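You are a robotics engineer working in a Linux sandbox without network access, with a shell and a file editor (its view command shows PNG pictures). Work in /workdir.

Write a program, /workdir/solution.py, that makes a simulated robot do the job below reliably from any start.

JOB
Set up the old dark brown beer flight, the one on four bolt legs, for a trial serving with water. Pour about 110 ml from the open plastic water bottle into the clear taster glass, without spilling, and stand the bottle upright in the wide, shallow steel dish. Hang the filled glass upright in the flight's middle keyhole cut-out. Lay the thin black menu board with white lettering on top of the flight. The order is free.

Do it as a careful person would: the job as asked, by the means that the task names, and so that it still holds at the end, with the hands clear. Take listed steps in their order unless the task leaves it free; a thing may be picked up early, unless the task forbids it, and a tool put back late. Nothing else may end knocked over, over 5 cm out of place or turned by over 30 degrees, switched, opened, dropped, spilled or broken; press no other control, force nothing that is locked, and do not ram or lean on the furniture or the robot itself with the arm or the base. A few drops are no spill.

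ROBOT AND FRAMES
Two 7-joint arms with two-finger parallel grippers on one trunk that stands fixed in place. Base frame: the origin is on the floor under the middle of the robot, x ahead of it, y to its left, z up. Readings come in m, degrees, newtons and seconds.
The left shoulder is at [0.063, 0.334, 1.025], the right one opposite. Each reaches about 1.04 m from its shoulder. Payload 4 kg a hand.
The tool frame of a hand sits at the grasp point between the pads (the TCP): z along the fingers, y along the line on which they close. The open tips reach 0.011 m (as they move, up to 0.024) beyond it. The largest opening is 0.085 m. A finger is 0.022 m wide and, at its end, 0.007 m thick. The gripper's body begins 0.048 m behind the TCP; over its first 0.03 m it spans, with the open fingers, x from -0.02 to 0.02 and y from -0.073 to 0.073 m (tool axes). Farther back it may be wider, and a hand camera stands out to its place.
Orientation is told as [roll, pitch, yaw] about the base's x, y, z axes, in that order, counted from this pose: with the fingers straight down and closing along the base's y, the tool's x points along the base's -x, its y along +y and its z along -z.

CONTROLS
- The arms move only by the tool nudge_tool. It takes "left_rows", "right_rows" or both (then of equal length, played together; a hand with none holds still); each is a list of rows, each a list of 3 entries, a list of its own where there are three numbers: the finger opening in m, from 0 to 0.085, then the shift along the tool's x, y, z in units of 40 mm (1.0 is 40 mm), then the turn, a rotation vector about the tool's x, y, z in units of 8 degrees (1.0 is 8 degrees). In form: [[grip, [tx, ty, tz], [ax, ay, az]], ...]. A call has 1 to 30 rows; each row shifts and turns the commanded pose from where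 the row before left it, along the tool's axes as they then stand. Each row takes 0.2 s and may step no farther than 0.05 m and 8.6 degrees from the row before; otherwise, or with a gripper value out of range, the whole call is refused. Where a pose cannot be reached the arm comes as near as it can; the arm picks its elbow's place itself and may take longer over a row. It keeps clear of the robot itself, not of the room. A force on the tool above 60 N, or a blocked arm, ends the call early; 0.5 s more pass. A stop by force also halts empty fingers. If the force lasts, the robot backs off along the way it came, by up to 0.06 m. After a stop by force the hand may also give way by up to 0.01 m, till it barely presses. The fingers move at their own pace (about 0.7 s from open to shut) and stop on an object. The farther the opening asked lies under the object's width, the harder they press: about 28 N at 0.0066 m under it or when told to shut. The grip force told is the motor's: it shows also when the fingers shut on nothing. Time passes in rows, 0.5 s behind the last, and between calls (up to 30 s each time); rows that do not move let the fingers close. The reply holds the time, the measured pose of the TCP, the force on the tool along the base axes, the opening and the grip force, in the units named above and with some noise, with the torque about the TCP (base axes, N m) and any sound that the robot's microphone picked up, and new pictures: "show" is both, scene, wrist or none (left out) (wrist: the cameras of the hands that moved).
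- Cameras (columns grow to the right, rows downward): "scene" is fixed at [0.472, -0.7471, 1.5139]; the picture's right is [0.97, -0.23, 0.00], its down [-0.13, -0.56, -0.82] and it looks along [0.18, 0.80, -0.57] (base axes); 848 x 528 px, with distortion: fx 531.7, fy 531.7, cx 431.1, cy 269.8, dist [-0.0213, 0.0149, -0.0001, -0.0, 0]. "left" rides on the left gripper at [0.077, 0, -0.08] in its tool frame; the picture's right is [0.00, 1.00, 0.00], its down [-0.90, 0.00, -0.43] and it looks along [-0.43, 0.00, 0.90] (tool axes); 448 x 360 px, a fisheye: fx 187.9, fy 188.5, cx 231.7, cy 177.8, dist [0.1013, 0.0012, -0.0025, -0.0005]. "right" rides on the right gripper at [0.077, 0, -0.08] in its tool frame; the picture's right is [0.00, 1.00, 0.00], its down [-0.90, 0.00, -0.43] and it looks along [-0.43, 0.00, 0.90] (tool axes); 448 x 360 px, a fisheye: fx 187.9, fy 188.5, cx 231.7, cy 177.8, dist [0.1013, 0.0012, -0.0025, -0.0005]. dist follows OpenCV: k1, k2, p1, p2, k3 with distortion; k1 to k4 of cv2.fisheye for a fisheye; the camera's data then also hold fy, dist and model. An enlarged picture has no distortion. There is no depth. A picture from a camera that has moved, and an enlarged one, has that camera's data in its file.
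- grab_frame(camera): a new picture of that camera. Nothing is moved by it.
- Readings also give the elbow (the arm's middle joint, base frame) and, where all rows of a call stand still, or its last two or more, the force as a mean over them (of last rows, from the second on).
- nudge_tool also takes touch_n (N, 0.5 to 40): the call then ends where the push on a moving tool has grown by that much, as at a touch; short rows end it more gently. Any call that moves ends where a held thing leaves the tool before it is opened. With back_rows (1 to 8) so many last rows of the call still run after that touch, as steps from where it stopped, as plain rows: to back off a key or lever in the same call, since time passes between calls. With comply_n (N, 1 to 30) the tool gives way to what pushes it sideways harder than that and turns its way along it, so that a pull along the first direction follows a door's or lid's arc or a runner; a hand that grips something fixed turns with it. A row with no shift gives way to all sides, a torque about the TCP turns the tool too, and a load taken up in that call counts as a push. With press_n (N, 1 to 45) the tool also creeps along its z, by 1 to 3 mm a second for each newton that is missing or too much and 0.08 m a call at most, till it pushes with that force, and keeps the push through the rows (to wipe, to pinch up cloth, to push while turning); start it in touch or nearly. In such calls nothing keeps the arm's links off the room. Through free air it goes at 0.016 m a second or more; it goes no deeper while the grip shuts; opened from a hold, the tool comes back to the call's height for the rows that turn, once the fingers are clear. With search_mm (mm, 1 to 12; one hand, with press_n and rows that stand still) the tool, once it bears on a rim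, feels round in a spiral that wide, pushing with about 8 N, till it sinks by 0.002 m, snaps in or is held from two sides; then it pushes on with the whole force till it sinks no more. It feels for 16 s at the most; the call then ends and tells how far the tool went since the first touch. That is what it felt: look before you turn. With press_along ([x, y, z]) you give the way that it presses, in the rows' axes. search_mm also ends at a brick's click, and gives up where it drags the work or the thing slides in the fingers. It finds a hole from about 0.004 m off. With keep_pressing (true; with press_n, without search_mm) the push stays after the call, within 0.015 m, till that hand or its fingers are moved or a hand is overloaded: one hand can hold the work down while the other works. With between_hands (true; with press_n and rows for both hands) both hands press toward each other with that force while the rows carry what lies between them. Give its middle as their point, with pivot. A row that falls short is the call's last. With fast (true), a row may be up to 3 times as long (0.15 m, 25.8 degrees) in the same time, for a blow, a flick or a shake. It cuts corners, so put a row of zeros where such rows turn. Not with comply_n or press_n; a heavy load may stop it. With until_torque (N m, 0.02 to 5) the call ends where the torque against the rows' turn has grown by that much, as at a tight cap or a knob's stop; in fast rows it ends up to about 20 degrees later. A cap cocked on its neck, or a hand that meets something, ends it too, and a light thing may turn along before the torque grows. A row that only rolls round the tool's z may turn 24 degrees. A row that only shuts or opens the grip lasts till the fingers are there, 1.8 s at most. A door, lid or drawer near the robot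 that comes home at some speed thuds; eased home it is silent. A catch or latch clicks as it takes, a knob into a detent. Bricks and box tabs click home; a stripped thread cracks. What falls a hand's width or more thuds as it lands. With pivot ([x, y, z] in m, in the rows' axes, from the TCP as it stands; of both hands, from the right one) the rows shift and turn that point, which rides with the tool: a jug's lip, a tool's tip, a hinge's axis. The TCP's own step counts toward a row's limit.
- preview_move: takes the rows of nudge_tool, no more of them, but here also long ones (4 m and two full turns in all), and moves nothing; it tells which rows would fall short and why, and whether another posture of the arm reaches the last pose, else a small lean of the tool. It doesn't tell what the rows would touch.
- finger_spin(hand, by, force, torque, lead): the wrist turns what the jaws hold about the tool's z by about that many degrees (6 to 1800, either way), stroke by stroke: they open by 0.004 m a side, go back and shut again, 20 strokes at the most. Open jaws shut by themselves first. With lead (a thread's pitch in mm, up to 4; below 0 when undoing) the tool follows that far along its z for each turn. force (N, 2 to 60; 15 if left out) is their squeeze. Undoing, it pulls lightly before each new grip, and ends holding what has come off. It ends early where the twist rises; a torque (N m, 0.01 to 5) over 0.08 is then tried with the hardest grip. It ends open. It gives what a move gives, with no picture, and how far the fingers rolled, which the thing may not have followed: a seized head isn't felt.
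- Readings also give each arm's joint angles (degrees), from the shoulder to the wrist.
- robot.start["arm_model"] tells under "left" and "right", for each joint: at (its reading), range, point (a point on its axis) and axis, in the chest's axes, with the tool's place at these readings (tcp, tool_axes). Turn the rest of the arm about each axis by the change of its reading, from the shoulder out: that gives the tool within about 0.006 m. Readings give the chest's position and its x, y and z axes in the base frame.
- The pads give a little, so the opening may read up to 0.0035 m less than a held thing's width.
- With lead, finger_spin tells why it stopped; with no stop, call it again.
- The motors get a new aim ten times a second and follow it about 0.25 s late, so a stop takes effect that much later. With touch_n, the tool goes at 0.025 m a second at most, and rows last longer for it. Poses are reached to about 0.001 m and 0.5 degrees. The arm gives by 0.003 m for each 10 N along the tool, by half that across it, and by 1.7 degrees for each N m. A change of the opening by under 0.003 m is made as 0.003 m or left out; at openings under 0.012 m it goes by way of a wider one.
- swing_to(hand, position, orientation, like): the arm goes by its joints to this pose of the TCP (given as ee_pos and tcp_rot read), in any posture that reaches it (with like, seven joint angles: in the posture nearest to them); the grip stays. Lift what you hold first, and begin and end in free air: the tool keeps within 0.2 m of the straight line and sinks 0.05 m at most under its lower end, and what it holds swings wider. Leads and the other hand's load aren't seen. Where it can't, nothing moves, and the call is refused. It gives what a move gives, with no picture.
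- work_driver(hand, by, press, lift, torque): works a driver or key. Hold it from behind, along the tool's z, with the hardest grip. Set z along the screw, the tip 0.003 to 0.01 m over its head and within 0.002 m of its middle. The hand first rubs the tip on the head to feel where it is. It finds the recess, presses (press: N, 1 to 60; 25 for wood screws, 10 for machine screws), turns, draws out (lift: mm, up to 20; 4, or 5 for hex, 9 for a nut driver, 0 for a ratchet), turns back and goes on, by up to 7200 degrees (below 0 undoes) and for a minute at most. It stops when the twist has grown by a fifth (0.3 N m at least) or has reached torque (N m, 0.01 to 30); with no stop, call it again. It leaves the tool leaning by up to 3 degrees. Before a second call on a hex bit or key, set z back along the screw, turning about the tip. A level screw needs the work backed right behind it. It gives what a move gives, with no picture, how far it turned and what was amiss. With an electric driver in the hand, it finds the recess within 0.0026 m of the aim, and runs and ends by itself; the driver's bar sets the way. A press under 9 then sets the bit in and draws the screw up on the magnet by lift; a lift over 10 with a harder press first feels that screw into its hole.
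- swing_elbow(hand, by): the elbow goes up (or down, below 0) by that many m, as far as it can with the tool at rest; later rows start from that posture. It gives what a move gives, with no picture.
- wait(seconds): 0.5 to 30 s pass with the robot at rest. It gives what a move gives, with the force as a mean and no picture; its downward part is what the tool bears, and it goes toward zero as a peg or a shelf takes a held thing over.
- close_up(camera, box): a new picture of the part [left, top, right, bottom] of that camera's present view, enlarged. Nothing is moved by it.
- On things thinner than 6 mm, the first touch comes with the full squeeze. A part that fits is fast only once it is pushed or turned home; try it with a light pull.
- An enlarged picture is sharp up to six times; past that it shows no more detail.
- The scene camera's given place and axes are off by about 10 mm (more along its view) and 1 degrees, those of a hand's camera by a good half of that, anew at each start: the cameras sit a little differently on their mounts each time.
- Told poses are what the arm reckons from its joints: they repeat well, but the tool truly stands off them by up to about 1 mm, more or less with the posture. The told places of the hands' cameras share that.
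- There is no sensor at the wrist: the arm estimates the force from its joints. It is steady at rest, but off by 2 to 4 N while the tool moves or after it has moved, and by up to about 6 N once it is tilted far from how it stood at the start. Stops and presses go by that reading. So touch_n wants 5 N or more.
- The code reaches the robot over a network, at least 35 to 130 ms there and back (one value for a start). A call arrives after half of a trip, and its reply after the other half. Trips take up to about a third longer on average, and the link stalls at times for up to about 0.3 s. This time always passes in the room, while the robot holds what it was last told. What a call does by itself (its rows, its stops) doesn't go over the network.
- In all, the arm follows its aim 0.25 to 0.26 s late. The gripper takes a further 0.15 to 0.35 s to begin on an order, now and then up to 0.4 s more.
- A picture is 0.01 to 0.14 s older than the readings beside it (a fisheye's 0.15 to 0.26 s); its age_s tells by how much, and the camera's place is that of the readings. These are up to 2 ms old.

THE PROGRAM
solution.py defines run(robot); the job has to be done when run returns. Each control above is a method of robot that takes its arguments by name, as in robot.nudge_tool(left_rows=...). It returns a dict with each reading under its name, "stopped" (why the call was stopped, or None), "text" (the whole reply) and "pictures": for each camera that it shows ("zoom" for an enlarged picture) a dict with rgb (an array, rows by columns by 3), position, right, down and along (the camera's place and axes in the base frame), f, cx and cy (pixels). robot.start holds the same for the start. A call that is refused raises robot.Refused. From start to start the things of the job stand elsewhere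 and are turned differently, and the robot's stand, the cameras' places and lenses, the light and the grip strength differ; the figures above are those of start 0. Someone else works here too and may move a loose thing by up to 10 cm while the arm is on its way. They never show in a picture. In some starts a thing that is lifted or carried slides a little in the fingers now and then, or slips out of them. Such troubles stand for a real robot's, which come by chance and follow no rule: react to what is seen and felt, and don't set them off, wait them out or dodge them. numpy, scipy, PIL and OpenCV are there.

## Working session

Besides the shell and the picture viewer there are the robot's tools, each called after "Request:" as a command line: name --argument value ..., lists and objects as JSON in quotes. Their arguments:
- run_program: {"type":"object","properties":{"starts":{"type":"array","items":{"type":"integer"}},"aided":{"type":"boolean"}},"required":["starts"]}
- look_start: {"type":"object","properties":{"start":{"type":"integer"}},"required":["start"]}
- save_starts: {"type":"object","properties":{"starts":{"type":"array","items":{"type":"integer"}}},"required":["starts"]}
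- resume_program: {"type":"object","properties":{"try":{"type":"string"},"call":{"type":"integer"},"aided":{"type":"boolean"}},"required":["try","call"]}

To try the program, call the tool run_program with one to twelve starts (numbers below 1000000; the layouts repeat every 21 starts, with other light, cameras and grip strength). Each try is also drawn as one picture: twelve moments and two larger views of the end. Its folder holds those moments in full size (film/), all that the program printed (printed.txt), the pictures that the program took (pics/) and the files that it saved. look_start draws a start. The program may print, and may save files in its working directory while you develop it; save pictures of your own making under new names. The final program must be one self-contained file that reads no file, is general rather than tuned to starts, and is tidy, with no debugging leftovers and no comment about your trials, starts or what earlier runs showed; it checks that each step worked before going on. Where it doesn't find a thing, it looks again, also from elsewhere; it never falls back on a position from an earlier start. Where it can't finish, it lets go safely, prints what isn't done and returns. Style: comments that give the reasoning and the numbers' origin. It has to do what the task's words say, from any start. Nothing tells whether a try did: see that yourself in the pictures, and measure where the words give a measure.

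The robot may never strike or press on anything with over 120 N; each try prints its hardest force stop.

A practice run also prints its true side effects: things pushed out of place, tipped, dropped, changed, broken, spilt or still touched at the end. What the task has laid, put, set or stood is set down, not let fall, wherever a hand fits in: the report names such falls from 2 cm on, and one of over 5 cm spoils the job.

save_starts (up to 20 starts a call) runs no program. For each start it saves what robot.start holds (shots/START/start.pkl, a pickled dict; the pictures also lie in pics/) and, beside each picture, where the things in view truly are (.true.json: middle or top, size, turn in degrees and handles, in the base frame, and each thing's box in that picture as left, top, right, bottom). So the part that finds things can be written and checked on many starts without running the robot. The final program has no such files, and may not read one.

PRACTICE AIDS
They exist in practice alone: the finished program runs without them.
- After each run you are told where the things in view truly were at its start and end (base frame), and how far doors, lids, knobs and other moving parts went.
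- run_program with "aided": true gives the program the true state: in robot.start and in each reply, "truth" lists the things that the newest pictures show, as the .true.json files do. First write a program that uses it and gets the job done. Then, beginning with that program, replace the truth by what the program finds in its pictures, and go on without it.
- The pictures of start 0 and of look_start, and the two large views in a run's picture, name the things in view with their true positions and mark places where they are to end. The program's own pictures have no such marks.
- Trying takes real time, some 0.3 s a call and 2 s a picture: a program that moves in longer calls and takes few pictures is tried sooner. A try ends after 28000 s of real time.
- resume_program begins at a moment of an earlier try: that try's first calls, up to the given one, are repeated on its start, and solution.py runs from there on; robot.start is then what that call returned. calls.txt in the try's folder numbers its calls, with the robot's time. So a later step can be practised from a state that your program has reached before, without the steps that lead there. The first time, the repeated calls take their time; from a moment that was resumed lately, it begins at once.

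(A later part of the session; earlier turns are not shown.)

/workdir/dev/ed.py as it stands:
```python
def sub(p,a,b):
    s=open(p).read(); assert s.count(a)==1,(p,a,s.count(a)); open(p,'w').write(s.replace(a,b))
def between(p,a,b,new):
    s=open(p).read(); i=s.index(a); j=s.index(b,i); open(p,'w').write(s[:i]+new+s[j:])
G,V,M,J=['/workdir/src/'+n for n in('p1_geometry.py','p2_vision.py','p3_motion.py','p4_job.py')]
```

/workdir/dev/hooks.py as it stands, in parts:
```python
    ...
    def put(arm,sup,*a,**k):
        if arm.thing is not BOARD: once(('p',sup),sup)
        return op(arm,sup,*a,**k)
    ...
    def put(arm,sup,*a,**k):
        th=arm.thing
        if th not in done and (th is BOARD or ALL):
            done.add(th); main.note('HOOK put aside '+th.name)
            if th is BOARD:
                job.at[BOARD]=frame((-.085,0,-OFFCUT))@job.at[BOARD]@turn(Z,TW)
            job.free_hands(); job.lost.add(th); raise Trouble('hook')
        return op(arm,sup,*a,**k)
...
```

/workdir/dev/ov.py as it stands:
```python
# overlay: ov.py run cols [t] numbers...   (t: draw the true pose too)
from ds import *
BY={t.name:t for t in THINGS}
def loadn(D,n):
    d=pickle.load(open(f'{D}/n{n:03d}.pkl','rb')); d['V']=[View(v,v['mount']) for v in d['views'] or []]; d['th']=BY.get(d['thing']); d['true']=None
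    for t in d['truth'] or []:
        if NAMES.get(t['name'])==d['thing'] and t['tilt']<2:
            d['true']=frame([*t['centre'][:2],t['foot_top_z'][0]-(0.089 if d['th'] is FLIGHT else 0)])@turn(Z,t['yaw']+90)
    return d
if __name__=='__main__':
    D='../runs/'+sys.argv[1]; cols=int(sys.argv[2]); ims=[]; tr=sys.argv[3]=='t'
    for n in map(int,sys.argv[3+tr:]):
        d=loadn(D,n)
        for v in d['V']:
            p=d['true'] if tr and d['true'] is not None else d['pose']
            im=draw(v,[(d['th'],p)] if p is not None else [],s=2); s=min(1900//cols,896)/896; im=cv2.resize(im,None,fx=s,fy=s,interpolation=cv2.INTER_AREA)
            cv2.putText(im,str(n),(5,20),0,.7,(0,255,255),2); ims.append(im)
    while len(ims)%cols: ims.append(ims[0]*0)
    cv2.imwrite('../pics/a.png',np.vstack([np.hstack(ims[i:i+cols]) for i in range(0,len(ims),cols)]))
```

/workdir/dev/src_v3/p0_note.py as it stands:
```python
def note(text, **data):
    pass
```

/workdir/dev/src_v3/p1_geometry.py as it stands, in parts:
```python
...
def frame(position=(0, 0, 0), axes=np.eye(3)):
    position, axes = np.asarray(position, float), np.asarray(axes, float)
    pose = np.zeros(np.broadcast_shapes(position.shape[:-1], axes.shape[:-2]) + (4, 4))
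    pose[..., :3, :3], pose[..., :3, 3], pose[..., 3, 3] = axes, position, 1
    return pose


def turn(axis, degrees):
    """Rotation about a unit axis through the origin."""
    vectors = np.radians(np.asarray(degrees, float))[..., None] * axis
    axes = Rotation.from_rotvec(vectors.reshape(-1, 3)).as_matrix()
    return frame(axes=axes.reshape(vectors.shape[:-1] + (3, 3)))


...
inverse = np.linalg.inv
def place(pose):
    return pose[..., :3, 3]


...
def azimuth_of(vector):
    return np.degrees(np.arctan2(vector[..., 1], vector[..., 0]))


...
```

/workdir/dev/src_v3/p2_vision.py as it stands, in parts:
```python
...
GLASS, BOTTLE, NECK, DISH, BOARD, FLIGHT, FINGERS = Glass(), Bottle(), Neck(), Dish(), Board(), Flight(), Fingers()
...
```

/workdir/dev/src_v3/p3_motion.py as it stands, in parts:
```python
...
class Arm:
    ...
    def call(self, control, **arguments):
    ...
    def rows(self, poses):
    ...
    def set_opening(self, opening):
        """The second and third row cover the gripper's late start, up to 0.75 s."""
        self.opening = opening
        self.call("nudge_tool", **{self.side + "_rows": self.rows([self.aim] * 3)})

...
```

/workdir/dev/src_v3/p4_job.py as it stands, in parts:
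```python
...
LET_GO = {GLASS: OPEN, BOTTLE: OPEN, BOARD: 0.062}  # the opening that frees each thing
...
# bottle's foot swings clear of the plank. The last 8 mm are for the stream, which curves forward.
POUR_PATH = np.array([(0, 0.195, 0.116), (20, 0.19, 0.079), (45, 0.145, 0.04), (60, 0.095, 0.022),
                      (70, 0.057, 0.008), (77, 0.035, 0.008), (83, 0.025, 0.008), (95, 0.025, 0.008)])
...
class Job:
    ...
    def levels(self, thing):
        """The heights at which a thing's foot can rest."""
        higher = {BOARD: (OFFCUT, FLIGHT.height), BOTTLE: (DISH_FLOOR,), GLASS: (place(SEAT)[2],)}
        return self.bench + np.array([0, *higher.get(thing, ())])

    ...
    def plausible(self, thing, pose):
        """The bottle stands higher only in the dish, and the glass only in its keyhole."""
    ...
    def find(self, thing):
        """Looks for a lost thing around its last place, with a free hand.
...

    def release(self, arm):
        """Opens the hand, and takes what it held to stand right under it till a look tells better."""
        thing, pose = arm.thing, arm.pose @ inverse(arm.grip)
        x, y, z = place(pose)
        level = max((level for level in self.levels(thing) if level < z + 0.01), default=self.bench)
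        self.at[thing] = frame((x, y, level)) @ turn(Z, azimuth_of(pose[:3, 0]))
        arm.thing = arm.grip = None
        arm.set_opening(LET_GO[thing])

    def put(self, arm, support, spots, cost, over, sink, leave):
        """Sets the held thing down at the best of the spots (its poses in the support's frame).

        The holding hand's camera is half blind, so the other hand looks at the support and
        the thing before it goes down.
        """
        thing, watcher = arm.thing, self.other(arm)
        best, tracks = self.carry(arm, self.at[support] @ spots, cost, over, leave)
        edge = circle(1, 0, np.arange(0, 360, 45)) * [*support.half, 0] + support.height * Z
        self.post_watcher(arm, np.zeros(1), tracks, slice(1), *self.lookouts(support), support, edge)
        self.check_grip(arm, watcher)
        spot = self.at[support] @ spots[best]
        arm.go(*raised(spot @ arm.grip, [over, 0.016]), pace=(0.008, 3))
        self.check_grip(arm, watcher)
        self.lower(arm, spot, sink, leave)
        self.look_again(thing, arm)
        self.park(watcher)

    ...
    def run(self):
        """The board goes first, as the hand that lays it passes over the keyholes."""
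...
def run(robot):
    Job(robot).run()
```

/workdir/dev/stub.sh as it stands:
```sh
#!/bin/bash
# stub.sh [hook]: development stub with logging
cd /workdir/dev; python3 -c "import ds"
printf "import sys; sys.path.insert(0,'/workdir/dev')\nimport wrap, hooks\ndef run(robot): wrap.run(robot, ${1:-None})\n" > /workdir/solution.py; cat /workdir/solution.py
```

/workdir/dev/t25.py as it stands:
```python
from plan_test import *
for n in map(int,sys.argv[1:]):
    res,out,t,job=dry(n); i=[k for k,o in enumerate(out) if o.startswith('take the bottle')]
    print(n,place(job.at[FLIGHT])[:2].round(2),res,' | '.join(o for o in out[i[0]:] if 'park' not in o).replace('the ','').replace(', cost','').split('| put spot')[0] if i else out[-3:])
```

```bash
cd /workdir/runs; for d in 026_start100 026_start102 026_start108; do echo "== $d"; grep -A12 -B4 "left the tool; the comm" $d/log.txt | cut -c1-150 | head -24; done; echo; echo == 109; sed -n '/take the menu board/,$p' 026_start109/log.txt | cut -c1-140 | grep -v -E "swing|park|look for" | head -60
```

```text
== 026_start100
c192 308.4 [55] detect glass at 0.860: 1.10 / 0.19 pos [0.4566 0.1704 0.8604]
c194 312.3 width 0.0644 force 30.9
c195 314.1 put the glass down: 78 of 117, cost 2.4
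c195 314.1 put spot 5 level 0.14 swerve 0.00 az -30 lean 0
c196 316.5 STOPPED nudge_tool: stopped in row 7 (left hand): the held thing left the tool; the commanded pose is now the measured one
c196 316.5 Trouble while trying to hang the glass: the left arm stopped: stopped in row 7 (left hand): the held thing left the tool; the commanded pos
c198 320.0 look for the glass: 69 of 117, cost 0.4
c199 322.4 swing left 6 off [ 1. -0.  1.  0.  0. -0.  0.]
c202 323.6 look for the glass: 69 of 117, cost 1.6
c203 328.8 swing left 2 off [-3.  0. -3. -0.  0. -0. -0.]
c204 333.2 swing left 4 off [-1.  0. -1. -0.  0.  0. -0.]
c205 337.6 swing left 6 off [ 1.  0.  1. -0. -0.  0.  1.]
c208 338.8 look for the glass: 69 of 117, cost 3.1
c209 342.9 swing left 6 off [-0. -0. -0. -0. -0. -0.  0.]
c212 344.1 [56] detect glass at 0.860: 0.40 / 0.20 pos [0.4712 0.1796 0.8604]
c212 344.1 look for the glass: 67 of 117, cost 6.9
c213 348.8 swing left 6 off [-0. -0. -0.  0.  0. -0. -0.]
c216 349.9 [57] detect glass at 0.860: 0.41 / 0.24 pos [0.4712 0.1796 0.8604]
== 026_start102
c199 304.5 [55] detect glass at 0.860: 0.68 / 0.17 pos [0.4562 0.1288 0.8595]
c201 308.4 width 0.0657 force 40.3
c202 310.2 put the glass down: 85 of 117, cost 2.0
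c202 310.2 put spot 10 level 0.14 swerve 0.00 az 20 lean 0
c203 312.5 STOPPED nudge_tool: stopped in row 7 (left hand): the held thing left the tool; the commanded pose is now the measured one
c203 312.5 Trouble while trying to hang the glass: the left arm stopped: stopped in row 7 (left hand): the held thing left the tool; the commanded pos
c205 315.9 look for the glass: 69 of 117, cost 0.4
c206 319.4 swing left 6 off [-2.  0. -1. -0. -0.  0.  1.]
c209 320.4 look for the glass: 69 of 117, cost 1.7
c210 324.7 swing left 2 off [ 7. -0.  6.  0.  1.  0. -1.]
c211 328.3 swing left 4 off [ 2.  0.  1. -0.  0.  0. -0.]
c212 331.9 swing left 6 off [ 0. -0.  0. -0.  0. -0. -0.]
c215 333.0 look for the glass: 69 of 117, cost 2.8
c216 336.2 swing left 6 off [ 1. -0.  0. -0. -0. -0. -1.]
c219 337.3 [56] detect glass at 0.860: 0.57 / 0.24 pos [0.4627 0.1113 0.8595]
c219 337.3 take the glass: 41 of 60, cost 1.3
c219 337.3 grip az -70 pitch 35 joints [-22.   1.  -0. 108. -56.  81. 106.]
c220 340.7 swing left 6 off [-2.  0. -2. -0.  0.  0.  0.]
== 026_start108
c195 299.1 [61] detect glass at 0.862: 0.56 / 0.11 pos [ 0.5612 -0.024   0.8619]
c197 303.2 width 0.0648 force 41.3
c198 305.0 put the glass down: 79 of 117, cost 2.2
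c198 305.0 put spot 8 level 0.14 swerve 0.00 az -0 lean 0
c199 307.4 STOPPED nudge_tool: stopped in row 8 (left hand): the held thing left the tool; the commanded pose is now the measured one
c199 307.4 Trouble while trying to hang the glass: the left arm stopped: stopped in row 8 (left hand): the held thing left the tool; the commanded pos
c201 310.9 look for the glass: 62 of 117, cost 0.4
c202 314.1 swing left 6 off [-0.  0. -1.  0.  0. -0. -0.]
c205 315.2 look for the glass: 62 of 117, cost 1.4
c206 319.3 swing left 2 off [-1.  0. -1. -0.  1.  0. -1.]
c207 322.6 swing left 4 off [-2.  0. -3. -0.  1. -0. -1.]
c208 325.9 swing left 6 off [-1. -0. -1.  0.  0. -0. -0.]
c211 327.0 look for the glass: 62 of 117, cost 2.6
c212 330.7 swing left 6 off [ 1. -0.  0.  0.  1. -1. -1.]
c215 331.8 [62] detect glass at 0.862: 0.25 / 0.18 pos [0.5505 0.0932 0.8619]
c215 331.8 look for the glass: 62 of 117, cost 3.0
c216 336.7 swing left 2 off [-1.  0. -1. -0. -0.  0.  1.]
c217 340.4 swing left 4 off [-2.  0. -2. -0.  0.  0. -0.]

== 109
c27 77.5 take the menu board: 16 of 18, cost 0.6
c27 77.5 grip az -90 pitch 65 joints [ -8.  18.  -0.  67. -25.  98.  95.]
c31 87.3 [6] detect menu board at 0.879: 2.49 / 1.86 pos [0.4997 0.1795 0.8793]
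c34 89.6 [7] detect menu board at 0.879: 2.32 / 1.82 pos [0.4997 0.1799 0.8793]
c36 93.3 width 0.0499 force 43.0
c37 95.1 put the menu board down: 33 of 162, cost 9.2
c37 95.1 put spot 3 level 0.14 swerve 0.00 az -66 lean 12
c38 97.6 STOPPED nudge_tool: stopped in row 9 (left hand): the held thing left the tool; the commanded pose is now the measured one
c38 97.6 Trouble while trying to lay the menu board on the flight: the left arm stopped: stopped in row 9 (left hand): the held thing left t
c54 124.7 [8] detect menu board at 0.859: 2.31 / 1.33 pos [0.4386 0.2289 0.8593]
c54 124.7 take the menu board: 18 of 18, cost 6.8
c54 124.7 grip az -96 pitch 65 joints [-15.  14.  -0.  73. -24. 102. 108.]
c58 140.5 [9] detect menu board at 0.859: 2.49 / 1.81 pos [0.4377 0.2277 0.8593]
c61 142.8 [10] detect menu board at 0.859: 2.38 / 1.83 pos [0.4377 0.228  0.8593]
c63 146.3 SOUND 38]
left joints allow a turn about the tool's z of: [150.0, -340.0]
chest position: [-0.0001, -0.0002, 1.0248]
chest axes: [[1.0, 0.0, 0.0002], [0.0, 1.0, 0.0002], [-0.0002, -0.0002, 1.0]]
heard: thud
c63 146.3 width 0.0384 force 6.0
c64 148.7 Trouble while trying to lay the menu board on the flight: the fingers did not close on the menu board.
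c79 174.4 [11] detect menu board at 0.859: 2.44 / 1.62 pos [0.4389 0.2258 0.8593]
c79 174.4 take the menu board: 18 of 18, cost 6.6
c79 174.4 grip az -95 pitch 65 joints [-15.  13.  -0.  74. -24. 101. 107.]
c83 191.2 [12] detect menu board at 0.859: 2.40 / 1.78 pos [0.4377 0.2257 0.8593]
c86 193.7 [13] detect menu board at 0.859: 2.32 / 1.73 pos [0.438  0.2255 0.8593]
c88 197.4 width 0.0499 force 42.7
c89 199.2 put the menu board down: 37 of 162, cost 9.2
c89 199.2 put spot 3 level 0.14 swerve 0.00 az -66 lean 12
c90 201.4 STOPPED nudge_tool: stopped in row 6 (left hand): the held thing left the tool; the commanded pose is now the measured one
c90 201.4 Trouble while trying to lay the menu board on the flight: the left arm stopped: stopped in row 6 (left hand): the held thing left 
c106 228.6 [14] detect menu board at 0.859: 2.30 / 1.20 pos [0.44   0.2389 0.8593]
c106 228.6 take the menu board: 18 of 18, cost 6.8
c106 228.6 grip az -94 pitch 65 joints [-17.  14.  -0.  73. -24. 101. 108.]
c110 245.1 [15] detect menu board at 0.859: 2.47 / 1.86 pos [0.4384 0.2381 0.8593]
c113 247.6 [16] detect menu board at 0.859: 2.29 / 1.76 pos [0.4385 0.2375 0.8593]
c115 251.2 width 0.0499 force 42.4
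c116 253.0 put the menu board down: 37 of 162, cost 9.2
c116 253.0 put spot 3 level 0.07 swerve -0.12 az -66 lean 12
c117 260.2 STOPPED nudge_tool: stopped in row 30 (left hand): the held thing left the tool; the commanded pose is now the measured one
c117 260.2 Trouble while trying to lay the menu board on the flight: the left arm stopped: stopped in row 30 (left hand): the held thing lef
c149 302.6 bench 0.8602
c149 302.6 [17] detect flight at 0.860: 0.64 / 0.31 pos [0.7326 0.1004 0.8602]
c149 302.6 [18] detect dish at 0.860: 1.17 / 0.42 pos [ 0.4584 -0.2836  0.8602]
c149 302.6 [19] detect bottle at 0.860: 0.91 / 0.24 pos [ 0.7216 -0.126   0.8602]
c149 302.6 [20] detect menu board at 0.969: 1.86 / 1.44 pos [0.6775 0.0816 0.9692]
c149 302.6 [21] detect glass at 0.860: 0.72 / 0.38 pos [ 0.419  -0.111   0.8602]
c151 336.0 take the menu board: 0 of 18, cost inf
c151 336.0 Trouble while trying to lay the menu board on the flight: there is no clear way to take the menu board.
c151 336.0 take the menu board: 0 of 18, cost inf
c151 336.0 Trouble while trying to lay the menu board on the flight: there is no clear way to take the menu board.
c151 336.0 take the menu board: 0 of 18, cost inf
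c151 336.0 Trouble while trying to lay the menu board on the flight: there is no clear way to take the menu board.
c151 336.0 take the menu board: 0 of 18, cost inf
c151 336.0 Trouble while trying to lay the menu board on the flight: there is no clear way to take the menu board.
c181 373.1 bench 0.8605
c181 373.1 [22] detect flight at 0.860: 0.64 / 0.32 pos [0.733  0.1006 0.8605]
c181 373.1 [23] detect dish at 0.860: 1.09 / 0.00 pos [ 0.4584 -0.283   0.8605]
c181 373.1 [24] detect bottle at 0.860: 0.89 / 0.22 pos [ 0.7214 -0.126   0.8605]
c181 373.1 [25] detect menu board at 0.969: 1.88 / 1.46 pos [0.6777 0.0815 0.9695]
```

```bash
cd /workdir/runs; for d in 018_start12 028_start110; do echo "== $d"; grep -A6 -B3 "STOPPED" $d/log.txt | grep -v -E "swing|park|look for"| cut -c1-150 | head -34; done; grep -v -E "swing|park|look for" 024_start15/log.txt | sed -n '/HOOK/,$p' | cut -c1-140 | head -30
```

```text
== 018_start12
c31 86.5 [6] detect menu board at 0.881: 2.12 / 1.76 pos [0.5503 0.23   0.8808] err [0.3 0.  0.8] tilt 0
c34 88.9 [7] detect menu board at 0.881: 2.00 / 1.69 pos [0.5503 0.2292 0.8808] err [ 0.3 -0.8  0.8] tilt 0
c36 92.4 width 0.0500 force 43.9
c37 94.2 STOPPED nudge_tool: stopped in row 6 (left hand): the held thing left the tool; the commanded pose is now the measured one
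c37 94.2 Trouble while trying to lay the menu board on the flight: the left arm stopped: stopped in row 6 (left hand): the held thing left the tool; t
--
c183 280.0 [55] in hand bottle shift [-6.7  0.1 -5.3] turn 2.0 width 0.0580 pos [ 0.5212 -0.186   0.9365] err [-1.1  1.7 -0. ] tilt 2
c187 284.3 ring 0.96 neck 0.82
c187 284.3 [56] in hand bottle shift [ 0.2 -0.1  0.2] turn 0.0 width 0.0580 pos [ 0.5253 -0.1858  0.8917] err [-1.   0.9  0.2] tilt 1
c189 289.2 STOPPED nudge_tool: stopped in row 15 (right hand): the force on the tool changed by as much as was asked; the commanded pose now lies on t
c189 289.2 down: short -0.0019 push [ 0.5 -0.1  2.7] joints [ 69.   28.4  23.1 126.7 -90.2 -53.3  28.3]
c189 289.2 grip check width 0.0580
c193 294.2 [57] detect bottle at 0.876: 0.82 / 0.42 pos [ 0.5237 -0.1852  0.8758] err [-2.3  1.8  2.3] tilt 0
--
c216 341.6 [61] in hand glass shift [-0.4 -0.   0.4] turn 0.4 width 0.0644 pos [0.7505 0.15   0.999 ] err [-0.3 -0.  -0.5] tilt 0
c220 347.0 glass score 0.59
c220 347.0 [62] in hand glass shift [-0.9 -0.2  0.4] turn 0.4 width 0.0644 pos [0.7495 0.1499 0.9215] err [-0.3 -0.1 -1. ] tilt 0
c222 351.6 STOPPED nudge_tool: stopped in row 11 (left hand): the force on the tool changed by as much as was asked; the commanded pose now lies on th
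c222 351.6 down: short 0.0055 push [0.6 1.2 2. ] joints [ -5.9  36.6 -12.2  91.8 -78.3  24.6 105.6]
c224 353.7 down: short 0.0053 push [2.2 1.3 7.7] joints [ -5.8  36.6 -12.1  91.7 -77.9  24.7 105.1]
c226 355.8 down: short 0.0046 push [ 1.   1.1 11.6] joints [ -6.1  36.8 -12.5  91.7 -78.6  24.6 106.2]
c226 355.8 grip check width 0.0644
c228 360.5 Trouble while trying to hang the glass: the left arm stopped: it fell short by 0.010 m and 0 degrees.
c229 362.5 Done, with 109 ml in the glass.
== 028_start110
c31 86.9 [6] detect menu board at 0.879: 2.01 / 1.49 pos [0.5496 0.1804 0.8791]
c34 89.2 [7] detect menu board at 0.879: 1.99 / 1.44 pos [0.5495 0.1805 0.8791]
c36 92.7 width 0.0500 force 40.7
c37 94.1 STOPPED nudge_tool: stopped in row 5 (left hand): the held thing left the tool; the commanded pose is now the measured one
c37 94.1 Trouble while trying to lay the menu board on the flight: the left arm stopped: stopped in row 5 (left hand): the held thing left the tool; t
--
c57 131.9 [9] detect menu board at 0.879: 1.95 / 1.46 pos [0.5483 0.1813 0.8791]
c60 134.3 [10] detect menu board at 0.879: 1.99 / 1.45 pos [0.5482 0.1813 0.8791]
c62 138.0 width 0.0500 force 40.3
c63 140.0 STOPPED nudge_tool: stopped in row 6 (left hand): the held thing left the tool; the commanded pose is now the measured one
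c63 140.0 Trouble while trying to lay the menu board on the flight: the left arm stopped: stopped in row 6 (left hand): the held thing left the tool; 
--
c152 305.9 [25] detect glass at 0.908: 0.61 / 0.00 pos [0.7493 0.1009 0.9081]
c152 305.9 pour heading 105 hand -85
c153 309.8 STOPPED nudge_tool: stopped in row 17 (right hand): the held thing left the tool; the commanded pose is now the measured one
c153 309.8 Trouble while trying to pour the water: the right arm stopped: stopped in row 17 (right hand): the held thing left the tool; the commanded 
--
c199 397.1 put the bottle down: 27 of 81, cost 4.1
c199 397.1 put spot 0 level 0.14 swerve 0.00 az 53 lean 0
c202 405.3 STOPPED nudge_tool: stopped in row 12 (right hand): the force on the tool changed by as much as was asked; the commanded pose now lies on t
c202 405.3 down: aim 0.0061 real 0.0061 force [0.7, 2.9, -3.4]
c203 407.3 STOPPED nudge_tool: stopped in row 7 (right hand): the force on the tool changed by as much as was asked; the commanded pose now lies on th
c203 407.3 down: aim 0.0057 real 0.0057 force [1.2, 2.0, -4.1]
c206 413.0 take the bottle: 44 of 80, cost 2.1
c206 413.0 grip az 39 pitch 20 joints [ -7.  15.  -0. 105. -93.  42. 113.]
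c210 418.7 [32] detect bottle at 0.859: 0.00 / 0.00 pos [ 0.7793 -0.0935  0.8591]
c210 418.7 Trouble while trying to pour the water: the bottle is no longer where it was.
--
c359 578.6 [84] in hand bottle shift [-1.3  0.   0.4] turn 0.5 width 0.0580 pos [ 0.4783 -0.2639  0.9381]
c363 582.7 ring 0.88 neck 0.80
c363 582.7 [85] in hand bottle shift [-1.2 -0.7  0.1] turn 0.5 width 0.0580 pos [ 0.4784 -0.2632  0.8899]
c365 587.4 STOPPED nudge_tool: stopped in row 15 (right hand): the force on the tool changed by as much as was asked; the commanded pose now lies on t
c365 587.4 down: aim 0.0003 real 0.0003 force [1.8, 1.2, -1.9]
c369 592.4 [86] detect bottle at 0.874: 0.91 / 0.00 pos [ 0.4793 -0.2637  0.8741]
c37 96.0 HOOK put aside menu board
c37 96.0 put the menu board down: 26 of 81, cost 6.2
c37 96.0 put spot 0 level 0.07 swerve 0.00 az -90 lean 0
c40 103.4 STOPPED nudge_tool: stopped in row 12 (left hand): the force on the tool changed by as much as was asked; the commanded pose now l
c40 103.4 down: aim 0.0050 real 0.0050 force [-3.3, 0.9, 2.1]
c41 104.8 STOPPED nudge_tool: stopped in row 4 (left hand): the force on the tool changed by as much as was asked; the commanded pose now li
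c41 104.8 down: aim 0.0049 real 0.0049 force [-2.0, 0.8, 1.9]
c41 104.8 grip check width 0.0500
c44 111.0 Trouble while trying to lay the menu board on the flight: hook.
c58 134.2 [8] detect menu board at 0.860: 2.11 / 1.48 pos [0.4658 0.2808 0.8596] err [ 0.8 -0.2 -0.4] tilt 0
c58 134.2 take the menu board: 36 of 36, cost 6.6
c58 134.2 grip az 90 pitch 78 joints [  22.   18.    0.   64.   11.  103. -110.]
c62 142.2 [9] detect menu board at 0.860: 2.36 / 1.67 pos [0.4656 0.2813 0.8596] err [ 0.6  0.3 -0.4] tilt 0
c65 144.7 [10] detect menu board at 0.860: 2.28 / 1.64 pos [0.4656 0.2817 0.8596] err [ 0.6  0.7 -0.4] tilt 0
c67 148.2 width 0.0500 force 33.1
c68 150.0 grip check width 0.0500
c68 150.0 put the menu board down: 46 of 162, cost 12.2
c68 150.0 put spot 14 level 0.07 swerve 0.00 az -32 lean 20
c69 156.7 STOPPED nudge_tool: stopped in row 29 (left hand): the held thing left the tool; the commanded pose is now the measured one
c69 156.7 Trouble while trying to lay the menu board on the flight: the left arm stopped: stopped in row 29 (left hand): the held thing left
c83 176.4 [11] detect menu board at 0.873: 1.88 / 1.26 pos [0.609  0.2692 0.8732] err [ 1.2 -0.8 -0.8] tilt 8
c83 176.4 take the menu board: 10 of 36, cost 0.6
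c83 176.4 grip az 44 pitch 71 joints [ 22.  21.   0.  61.  17.  90. -45.]
c87 184.1 [12] detect menu board at 0.874: 2.14 / 1.33 pos [0.6089 0.2696 0.8736] err [ 1.1 -0.5 -0.4] tilt 8
c90 186.5 [13] detect menu board at 0.873: 1.98 / 1.57 pos [0.6094 0.27   0.873 ] err [ 1.6 -0.1 -1. ] tilt 8
c92 190.1 width 0.0500 force 32.6
c93 191.9 grip check width 0.0500
c93 191.9 put the menu board down: 30 of 162, cost 12.3
c93 191.9 put spot 14 level 0.14 swerve 0.00 az -54 lean 20
c95 202.3 watch the flight: 30 of 117, cost 0.1
```

```bash
cd /workdir/runs; sed -n '/^c152 /,/^c250 /p' 028_start110/log.txt | grep -v -E "swing|park|look for"| cut -c1-170 | head -50; cd ../dev; python3 ov.py 028_start110 4 31 32 33
```

```text
c152 305.9 [25] detect glass at 0.908: 0.61 / 0.00 pos [0.7493 0.1009 0.9081]
c152 305.9 pour heading 105 hand -85
c153 309.8 STOPPED nudge_tool: stopped in row 17 (right hand): the held thing left the tool; the commanded pose is now the measured one
c153 309.8 Trouble while trying to pour the water: the right arm stopped: stopped in row 17 (right hand): the held thing left the tool; the commanded pose is now the meas
c171 344.7 [26] detect bottle at 0.859: 0.55 / 0.11 pos [ 0.778  -0.0953  0.8591]
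c174 354.4 take the bottle: 34 of 80, cost 6.2
c174 354.4 grip az 53 pitch 30 joints [-11.  25.  -0.  80. -64.  60.  91.]
c178 362.7 [27] detect bottle at 0.859: 0.78 / 0.37 pos [ 0.779  -0.0933  0.8591]
c181 365.1 [28] detect bottle at 0.859: 0.76 / 0.39 pos [ 0.779  -0.0933  0.8591]
c184 367.3 [29] detect bottle at 0.859: 0.70 / 0.00 pos [ 0.7794 -0.0937  0.8591]
c186 371.1 width 0.0588 force 40.8
c187 372.9 pour: 17 of 144, cost 2.5
c187 372.9 watch the glass: 54 of 54, cost 0.6
c187 372.9 watch the glass: 63 of 7776, cost 7.6
c187 372.9 route cost 4.5; watch az -20 pitch 20 at [0.61 0.15 1.01] cost 3.2
c191 382.4 [30] detect glass at 0.908: 0.56 / 0.00 pos [0.749  0.101  0.9081]
c191 382.4 pour heading 120 hand -55
c195 387.3 ring 0.85 neck 0.78
c195 387.3 [31] in hand bottle shift [-19.2  -0.4   9.4] turn 1.0 width 0.0580 pos [ 0.8124 -0.008   0.9737]
c197 389.3 Trouble while trying to pour the water: the bottle has slid by 0.021 m in the fingers.
c199 397.1 put the bottle down: 27 of 81, cost 4.1
c199 397.1 put spot 0 level 0.14 swerve 0.00 az 53 lean 0
c202 405.3 STOPPED nudge_tool: stopped in row 12 (right hand): the force on the tool changed by as much as was asked; the commanded pose now lies on the row's line, as fa
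c202 405.3 down: aim 0.0061 real 0.0061 force [0.7, 2.9, -3.4]
c203 407.3 STOPPED nudge_tool: stopped in row 7 (right hand): the force on the tool changed by as much as was asked; the commanded pose now lies on the row's line, as far
c203 407.3 down: aim 0.0057 real 0.0057 force [1.2, 2.0, -4.1]
c206 413.0 take the bottle: 44 of 80, cost 2.1
c206 413.0 grip az 39 pitch 20 joints [ -7.  15.  -0. 105. -93.  42. 113.]
c210 418.7 [32] detect bottle at 0.859: 0.00 / 0.00 pos [ 0.7793 -0.0935  0.8591]
c210 418.7 Trouble while trying to pour the water: the bottle is no longer where it was.
c228 450.7 [33] detect bottle at 0.859: 0.41 / 0.16 pos [ 0.7763 -0.0929  0.8591]
c231 459.3 take the bottle: 32 of 80, cost 6.5
c231 459.3 grip az 53 pitch 30 joints [-11.  25.  -0.  80. -64.  60.  91.]
c235 467.5 [34] detect bottle at 0.859: 0.84 / 0.38 pos [ 0.7793 -0.0919  0.8591]
c238 470.0 [35] detect bottle at 0.859: 0.80 / 0.33 pos [ 0.7801 -0.0919  0.8591]
c241 472.2 [36] detect bottle at 0.859: 0.72 / 0.00 pos [ 0.7805 -0.0915  0.8591]
c243 476.3 width 0.0580 force 40.1
c244 478.1 pour: 17 of 144, cost 3.4
c244 478.1 watch the glass: 54 of 54, cost 0.6
c244 478.1 watch the glass: 63 of 7776, cost 8.6
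c244 478.1 route cost 5.4; watch az -20 pitch 20 at [0.61 0.15 1.01] cost 3.2
c248 487.6 [37] detect glass at 0.908: 0.59 / 0.00 pos [0.7489 0.1011 0.9081]
c248 487.6 pour heading 120 hand -55
c252 492.5 ring 0.91 neck 0.77
c252 492.5 [38] in hand bottle shift [-1.8 -0.   0.7] turn 2.0 width 0.0580 pos [ 0.8106 -0.0123  0.9933]
c253 492.5 [39] detect glass at 0.908: 0.57 / 0.00 pos [0.7489 0.1011 0.9081]
c258 499.9 ring 0.92 neck 0.78
c258 499.9 [40] in hand bottle shift [ 1.8 -0.1 -2.1] turn 1.0 width 0.0580 pos [ 0.8477 -0.0677  1.0161]
c259 499.9 [41] detect glass at 0.908: 0.58 / 0.00 pos [0.7489 0.1011 0.9081]
c264 505.4 ring 0.93 neck 0.75
```

View /workdir/pics/a.png

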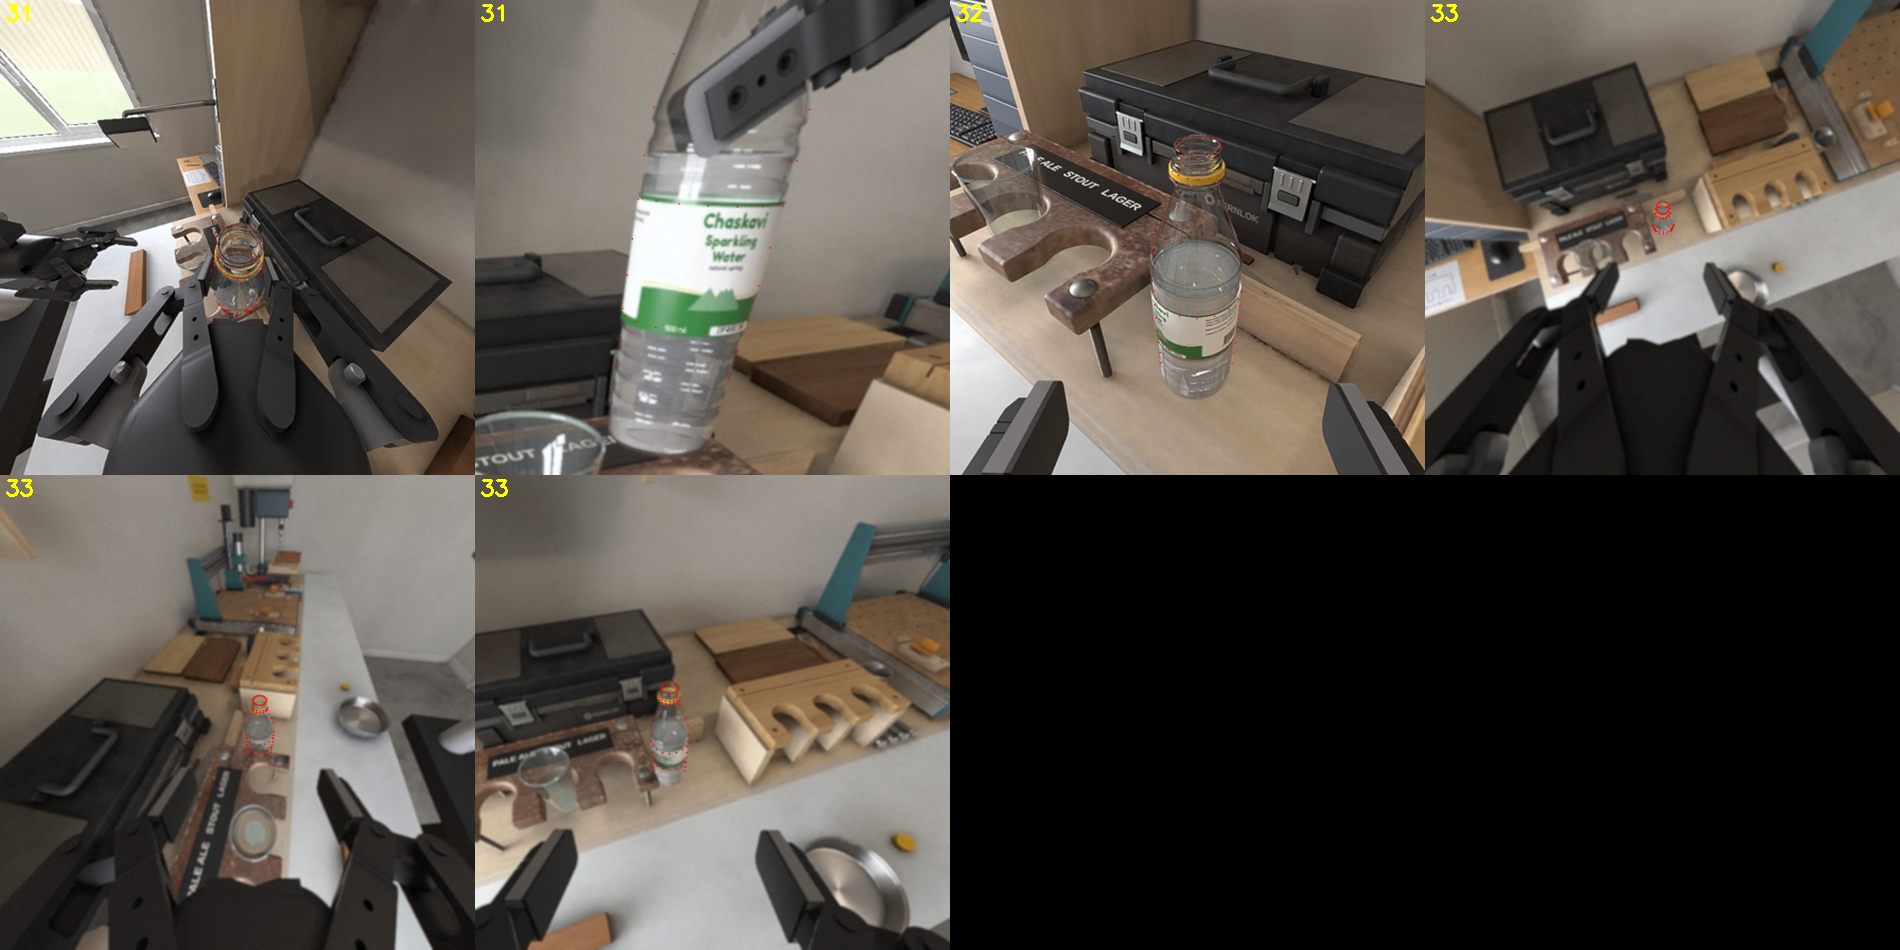

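```bash
cd /workdir/dev; cat > e9.py <<'EOF'
from ed import *
between(J,'''    def release(self, arm):''','''    def put(self, arm, support''','''    def release(self, arm):
        """Opens the hand, and takes what it held to stand right under it till a look tells better."""
        thing, pose = arm.thing, arm.pose @ inverse(arm.grip)
        x, y, z = place(pose)
        rests = frame([(x, y, level) for level in self.levels(thing)]) @ turn(Z, azimuth_of(pose[:3, 0]))
        under = [rest for rest in rests[1:] if place(rest)[2] < z + 0.01 and self.plausible(thing, rest)]
        self.at[thing] = under[-1] if under else rests[0]
        arm.thing = arm.grip = None
        arm.set_opening(LET_GO[thing])

''')
sub(J,"POUR_PATH = np.array([(0, 0.195, 0.116), (20, 0.19, 0.079)","POUR_PATH = np.array([(0, 0.21, 0.116), (20, 0.19, 0.079)")
EOF
python3 e9.py; python3 -c "import ds"; cat >> hooks.py <<'EOF'
def drop_glass(job):
    """lets the empty glass go at growing heights while it is lifted, and logs how it lands"""
    heights=[.04,.06,.08,.11,.14]; of=Arm.follow
    def follow(self,poses,**o):
        if self.thing is GLASS and heights:
            z=place(np.array(poses)@inverse(self.grip))[:,2]-job.bench
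            if z.max()>heights[0]:
                h=heights.pop(0); k=int(np.argmax(z>h)); rows=self.rows(poses[:k+3][-30:])
                for r in rows[max(k-3,0):]: r[0]=.072
                self.call('nudge_tool',left_rows=rows); self.slipped=True
                self.call('wait',seconds=3); self.call('grab_frame',camera='scene')
                t=[t for t in job.readings.get('truth') or [] if t['name']=='taster glass']
                main.note('HOOK dropped from %.2f: %s'%(h,t and (t[0]['centre'],t[0]['tilt'])))
                if t and t[0]['tilt']>30 and not GO_ON: raise SystemExit
                return 'hook'
        return of(self,poses,**o)
    Arm.follow=follow
    job.lay_board=job.pour=job.stand_bottle=lambda:None
    try: job.run()
    except SystemExit:
        job.left.thing=None; job.at[GLASS]=frame((*place(job.at[GLASS])[:2],job.bench)); job.retries=0
        try: job.find(GLASS)
        except Trouble as e: main.note('HOOK %s'%e)
GO_ON=False
EOF
(python3 t25.py 0 1 2 3 4 5 6 7 8 9 > /tmp/a.txt &  python3 t25.py 10 11 12 13 14 15 16 17 18 19 20 > /tmp/b.txt; wait); cat /tmp/a.txt /tmp/b.txt | sed -E 's/grip az.*force [0-9.]+ \| //' | cut -c1-200; ./stub.sh hooks.drop_glass
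```

```text
0 [0.78 0.1 ] ok take bottle: 24 of 80 2.7 | pour: 12 of 144 1.2 | watch glass: 30 of 54 0.6 | watch glass: 94 of 7776 10.3 | route cost 4.7; watch az -30 pitch 20 at [0.62 0.18 1.01] cost 5.6 | pour 
1 [0.83 0.15] ok take bottle: 40 of 80 1.4 | pour: 14 of 144 7.4 | watch glass: 45 of 54 0.4 | watch glass: 117 of 7776 11.7 | route cost 10.4; watch az -10 pitch 20 at [0.65 0.18 0.99] cost 1.4 | pou
2 [0.83 0.1 ] ok take bottle: 45 of 80 1.5 | pour: 16 of 144 2.8 | watch glass: 42 of 54 0.5 | watch glass: 70 of 7776 11.5 | route cost 10.4; watch az -10 pitch 20 at [0.65 0.13 1.01] cost 1.0 | pour
3 [0.78 0.1 ] ok take bottle: 62 of 80 1.9 | pour: 13 of 144 0.4 | watch glass: 51 of 54 0.6 | watch glass: 143 of 7776 3.7 | route cost 2.6; watch az 0 pitch 20 at [0.6  0.1  1.01] cost 1.1 | pour he
4 [0.73 0.1 ] ok take bottle: 43 of 80 2.5 | pour: 24 of 144 1.4 | watch glass: 42 of 54 0.7 | watch glass: 53 of 7776 12.8 | route cost 4.1; watch az -40 pitch 20 at [0.59 0.2  0.99] cost 8.7 | pour 
5 [0.78 0.1 ] ok take bottle: 36 of 80 1.7 | pour: 12 of 144 0.9 | watch glass: 36 of 54 0.6 | watch glass: 98 of 7776 10.2 | route cost 4.6; watch az -30 pitch 20 at [0.62 0.18 1.01] cost 5.6 | pour 
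6 [0.78 0.15] ok take bottle: 36 of 80 1.8 | pour: 14 of 144 0.5 | watch glass: 36 of 54 0.4 | watch glass: 61 of 7776 8.6 | route cost 3.1; watch az -30 pitch 20 at [0.62 0.22 0.99] cost 5.5 | pour h
7 [0.83 0.1 ] ok take bottle: 37 of 80 1.3 | pour: 15 of 144 6.7 | watch glass: 42 of 54 0.5 | watch glass: 140 of 7776 12.0 | route cost 11.0; watch az -10 pitch 20 at [0.65 0.13 1.01] cost 1.0 | pou
8 [0.83 0.15] ok take bottle: 40 of 80 3.2 | pour: 11 of 144 0.5 | watch glass: 54 of 54 0.4 | watch glass: 128 of 7776 3.2 | route cost 0.5; watch az -20 pitch 20 at [0.66 0.2  0.99] cost 2.7 | pour 
9 [0.78 0.15] ok take bottle: 55 of 80 2.0 | pour: 22 of 144 2.4 | watch glass: 42 of 54 0.4 | watch glass: 36 of 7776 11.7 | route cost 2.4; watch az -40 pitch 20 at [0.61 0.27 0.99] cost 9.3 | pour 
10 [0.83 0.15] ok take bottle: 58 of 80 0.8 | pour: 19 of 144 8.7 | watch glass: 45 of 54 0.4 | watch glass: 48 of 7776 12.4 | route cost 10.0; watch az -20 pitch 20 at [0.66 0.2  1.01] cost 2.3 | pou
11 [0.78 0.15] ok take bottle: 40 of 80 2.4 | pour: 21 of 144 0.5 | watch glass: 51 of 54 0.4 | watch glass: 89 of 7776 6.9 | route cost 5.5; watch az 0 pitch 20 at [0.6  0.15 0.99] cost 1.4 | pour he
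12 [0.78 0.15] ok take bottle: 41 of 80 1.4 | pour: 18 of 144 4.9 | watch glass: 45 of 54 0.4 | watch glass: 71 of 7776 13.9 | route cost 6.7; watch az -30 pitch 20 at [0.59 0.24 1.01] cost 7.2 | pour
13 [0.78 0.15] ok take bottle: 28 of 80 2.0 | pour: 14 of 144 1.1 | watch glass: 18 of 54 0.5 | watch glass: 67 of 7776 8.3 | route cost 1.1; watch az -30 pitch 20 at [0.59 0.24 1.01] cost 7.2 | pour 
14 [0.78 0.2 ] ok take bottle: 38 of 80 1.3 | pour: 15 of 144 6.2 | watch glass: 48 of 54 0.7 | watch glass: 109 of 7776 12.3 | route cost 6.2; watch az -30 pitch 20 at [0.59 0.3  1.01] cost 6.1 | pou
15 [0.78 0.2 ] ok take bottle: 44 of 80 1.0 | pour: 14 of 144 0.7 | watch glass: 36 of 54 0.7 | watch glass: 57 of 7776 6.3 | route cost 0.7; watch az -30 pitch 20 at [0.62 0.28 0.99] cost 5.5 | pour 
16 [0.78 0.2 ] ok take bottle: 37 of 80 1.6 | pour: 17 of 144 3.1 | watch glass: 42 of 54 0.7 | watch glass: 98 of 7776 10.7 | route cost 5.5; watch az -30 pitch 20 at [0.62 0.28 1.01] cost 5.1 | pour
17 [0.73 0.1 ] ok take bottle: 43 of 80 2.3 | pour: 24 of 144 1.4 | watch glass: 42 of 54 0.7 | watch glass: 52 of 7776 12.4 | route cost 3.7; watch az -40 pitch 20 at [0.59 0.2  0.99] cost 8.7 | pour
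18 [0.78 0.15] ok take bottle: 46 of 80 1.1 | pour: 14 of 144 0.5 | watch glass: 36 of 54 0.4 | watch glass: 50 of 7776 9.8 | route cost 0.5; watch az -40 pitch 20 at [0.61 0.27 1.01] cost 8.9 | pour 
19 [0.78 0.1 ] ok take bottle: 28 of 80 2.0 | pour: 10 of 144 0.4 | watch glass: 21 of 54 0.6 | watch glass: 70 of 7776 11.8 | route cost 2.4; watch az -40 pitch 20 at [0.61 0.22 0.99] cost 9.3 | pour
20 [0.78 0.1 ] ok take bottle: 40 of 80 1.4 | pour: 21 of 144 1.7 | watch glass: 42 of 54 0.6 | watch glass: 75 of 7776 10.6 | route cost 9.4; watch az -10 pitch 20 at [0.6  0.13 1.01] cost 1.2 | pour
import sys; sys.path.insert(0,'/workdir/dev')
import wrap, hooks
def run(robot): wrap.run(robot, hooks.drop_glass)
```

Request:
run_program --starts '[16,4,9]' --aided true

```text
start 16: the program ran to its end; ended at 147 s after 67 calls; force stops 0; side effects: glass tipped; glass was dropped, not set down; picture: runs/030_start16/film.png
truly, at the start (base frame, m): water bottle middle [0.816, -0.037, 0.966], turned -19.0 degrees; taster glass middle [0.457, 0.171, 0.913], turned -150.0 degrees; steel parts dish middle [0.499, -0.016, 0.881], turned -46.0 degrees; old beer flight second keyhole top [0.752, 0.2, 0.906], turned -90.0 degrees; menu board middle [0.55, 0.28, 0.881], turned -90.0 degrees; old beer flight middle [0.783, 0.2, 0.959], turned -90.0 degrees; lid middle [0.5, -0.33, 0.866], turned -90.0 degrees
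truly, at the end (base frame, m): water bottle middle [0.816, -0.037, 0.966], turned -19.0 degrees; taster glass middle [0.46, 0.247, 0.887], turned -179.0 degrees; steel parts dish middle [0.499, -0.016, 0.881], turned -46.0 degrees; old beer flight second keyhole top [0.752, 0.2, 0.906], turned -90.0 degrees; menu board middle [0.55, 0.28, 0.881], turned -90.0 degrees; old beer flight middle [0.783, 0.2, 0.959], turned -90.0 degrees; cherry offcut middle [0.55, 0.28, 0.87], turned -90.0 degrees; lid middle [0.5, -0.33, 0.866], turned -90.0 degrees; grimy carriage bolt middle [0.727, 0.334, 0.917], turned -90.0 degrees; small-headed carriage bolt middle [0.725, 0.067, 0.917], turned -90.0 degrees; oak flight board middle [0.78, -0.3, 0.975], turned -90.0 degrees
truly, parts that move: second toolbox latch turns from 0 (shut) to 80 (open) degrees: -0 at the start, -0 to -0 on the way, -0 at the end; first toolbox latch turns from 0 (shut) to 80 (open) degrees: -0 at the start, -0 to -0 on the way, -0 at the end; top tool drawer slides from 0 (shut) to 360 (open) mm: 0 at the start, 0 to 0 on the way, 0 at the end

start 4: the program ran to its end; ended at 146 s after 67 calls; force stops 0; side effects: glass tipped; glass was dropped, not set down; picture: runs/030_start4/film.png
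truly, at the start (base frame, m): water bottle middle [0.721, -0.126, 0.966], turned 81.0 degrees; taster glass middle [0.419, -0.111, 0.913], turned 69.0 degrees; steel parts dish middle [0.458, -0.283, 0.881], turned -51.0 degrees; old beer flight second keyhole top [0.702, 0.1, 0.906], turned -90.0 degrees; menu board middle [0.5, 0.18, 0.881], turned -90.0 degrees; old beer flight middle [0.733, 0.1, 0.959], turned -90.0 degrees; cherry offcut middle [0.5, 0.18, 0.87], turned -90.0 degrees; grimy carriage bolt middle [0.677, 0.234, 0.917], turned -90.0 degrees; small-headed carriage bolt middle [0.675, -0.033, 0.917], turned -90.0 degrees; lid middle [0.45, -0.43, 0.866], turned -90.0 degrees
truly, at the end (base frame, m): water bottle middle [0.721, -0.126, 0.966], turned 81.0 degrees; taster glass middle [0.384, -0.04, 0.887], turned 31.0 degrees; steel parts dish middle [0.458, -0.283, 0.881], turned -51.0 degrees; old beer flight second keyhole top [0.702, 0.1, 0.906], turned -90.0 degrees; menu board middle [0.5, 0.18, 0.881], turned -90.0 degrees; old beer flight middle [0.733, 0.1, 0.959], turned -90.0 degrees; lid middle [0.45, -0.43, 0.866], turned -90.0 degrees; oak flight board middle [0.73, -0.4, 0.975], turned -90.0 degrees; cherry offcut middle [0.5, 0.18, 0.87], turned -90.0 degrees; small-headed carriage bolt middle [0.675, -0.033, 0.917], turned -90.0 degrees; assembly cradle middle [0.73, -0.4, 0.912], turned -90.0 degrees
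truly, parts that move: work light button slides from 0 (shut) to 2 (open) mm: -0 at the start, -0 to -0 on the way, -0 at the end; first toolbox latch turns from 0 (shut) to 80 (open) degrees: -0 at the start, -0 to -0 on the way, -0 at the end; toolbox handle turns from 0 (shut) to 90 (open) degrees: -0 at the start, -0 to -0 on the way, -0 at the end; second toolbox latch turns from 0 (shut) to 80 (open) degrees: -0 at the start, -0 to -0 on the way, -0 at the end; top tool drawer slides from 0 (shut) to 360 (open) mm: 0 at the start, 0 to 0 on the way, 0 at the end

start 9: the program ran to its end; ended at 274 s after 147 calls; force stops 0; side effects: glass tipped; picture: runs/030_start9/film.png
truly, at the start (base frame, m): water bottle middle [0.717, -0.075, 0.966], turned -31.0 degrees; taster glass middle [0.43, 0.139, 0.913], turned -97.0 degrees; steel parts dish middle [0.493, -0.188, 0.881], turned 48.0 degrees; old beer flight second keyhole top [0.752, 0.15, 0.906], turned -90.0 degrees; menu board middle [0.55, 0.23, 0.881], turned -90.0 degrees; old beer flight middle [0.783, 0.15, 0.959], turned -90.0 degrees; work light button middle [0.66, 0.468, 1.153], slid to -0.0 (shut 0.0, open 0.002); cherry offcut middle [0.55, 0.23, 0.87], turned -90.0 degrees; lid middle [0.5, -0.38, 0.866], turned -90.0 degrees; grimy carriage bolt middle [0.727, 0.284, 0.917], turned -90.0 degrees
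truly, at the end (base frame, m): water bottle middle [0.717, -0.075, 0.966], turned -31.0 degrees; taster glass middle [0.459, 0.152, 0.887], turned -9.0 degrees; steel parts dish middle [0.493, -0.188, 0.881], turned 48.0 degrees; old beer flight second keyhole top [0.752, 0.15, 0.906], turned -90.0 degrees; menu board middle [0.565, 0.235, 0.881], turned -81.0 degrees; old beer flight middle [0.783, 0.15, 0.959], turned -90.0 degrees; lid middle [0.5, -0.38, 0.866], turned -90.0 degrees; oak flight board middle [0.78, -0.35, 0.975], turned -90.0 degrees
truly, parts that move: work light button slides from 0 (shut) to 2 (open) mm: -0 at the start, -0 to -0 on the way, -0 at the end; first toolbox latch turns from 0 (shut) to 80 (open) degrees: -0 at the start, -0 to -0 on the way, -0 at the end; second toolbox latch turns from 0 (shut) to 80 (open) degrees: -0 at the start, -0 to -0 on the way, -0 at the end; top tool drawer slides from 0 (shut) to 360 (open) mm: 0 at the start, 0 to 0 on the way, 0 at the end
Trouble while trying to hang the glass: the left arm stopped: hook.
Trouble while trying to hang the glass: the glass is no longer where it was.
Trouble while trying to hang the glass: the left arm stopped: hook.
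```

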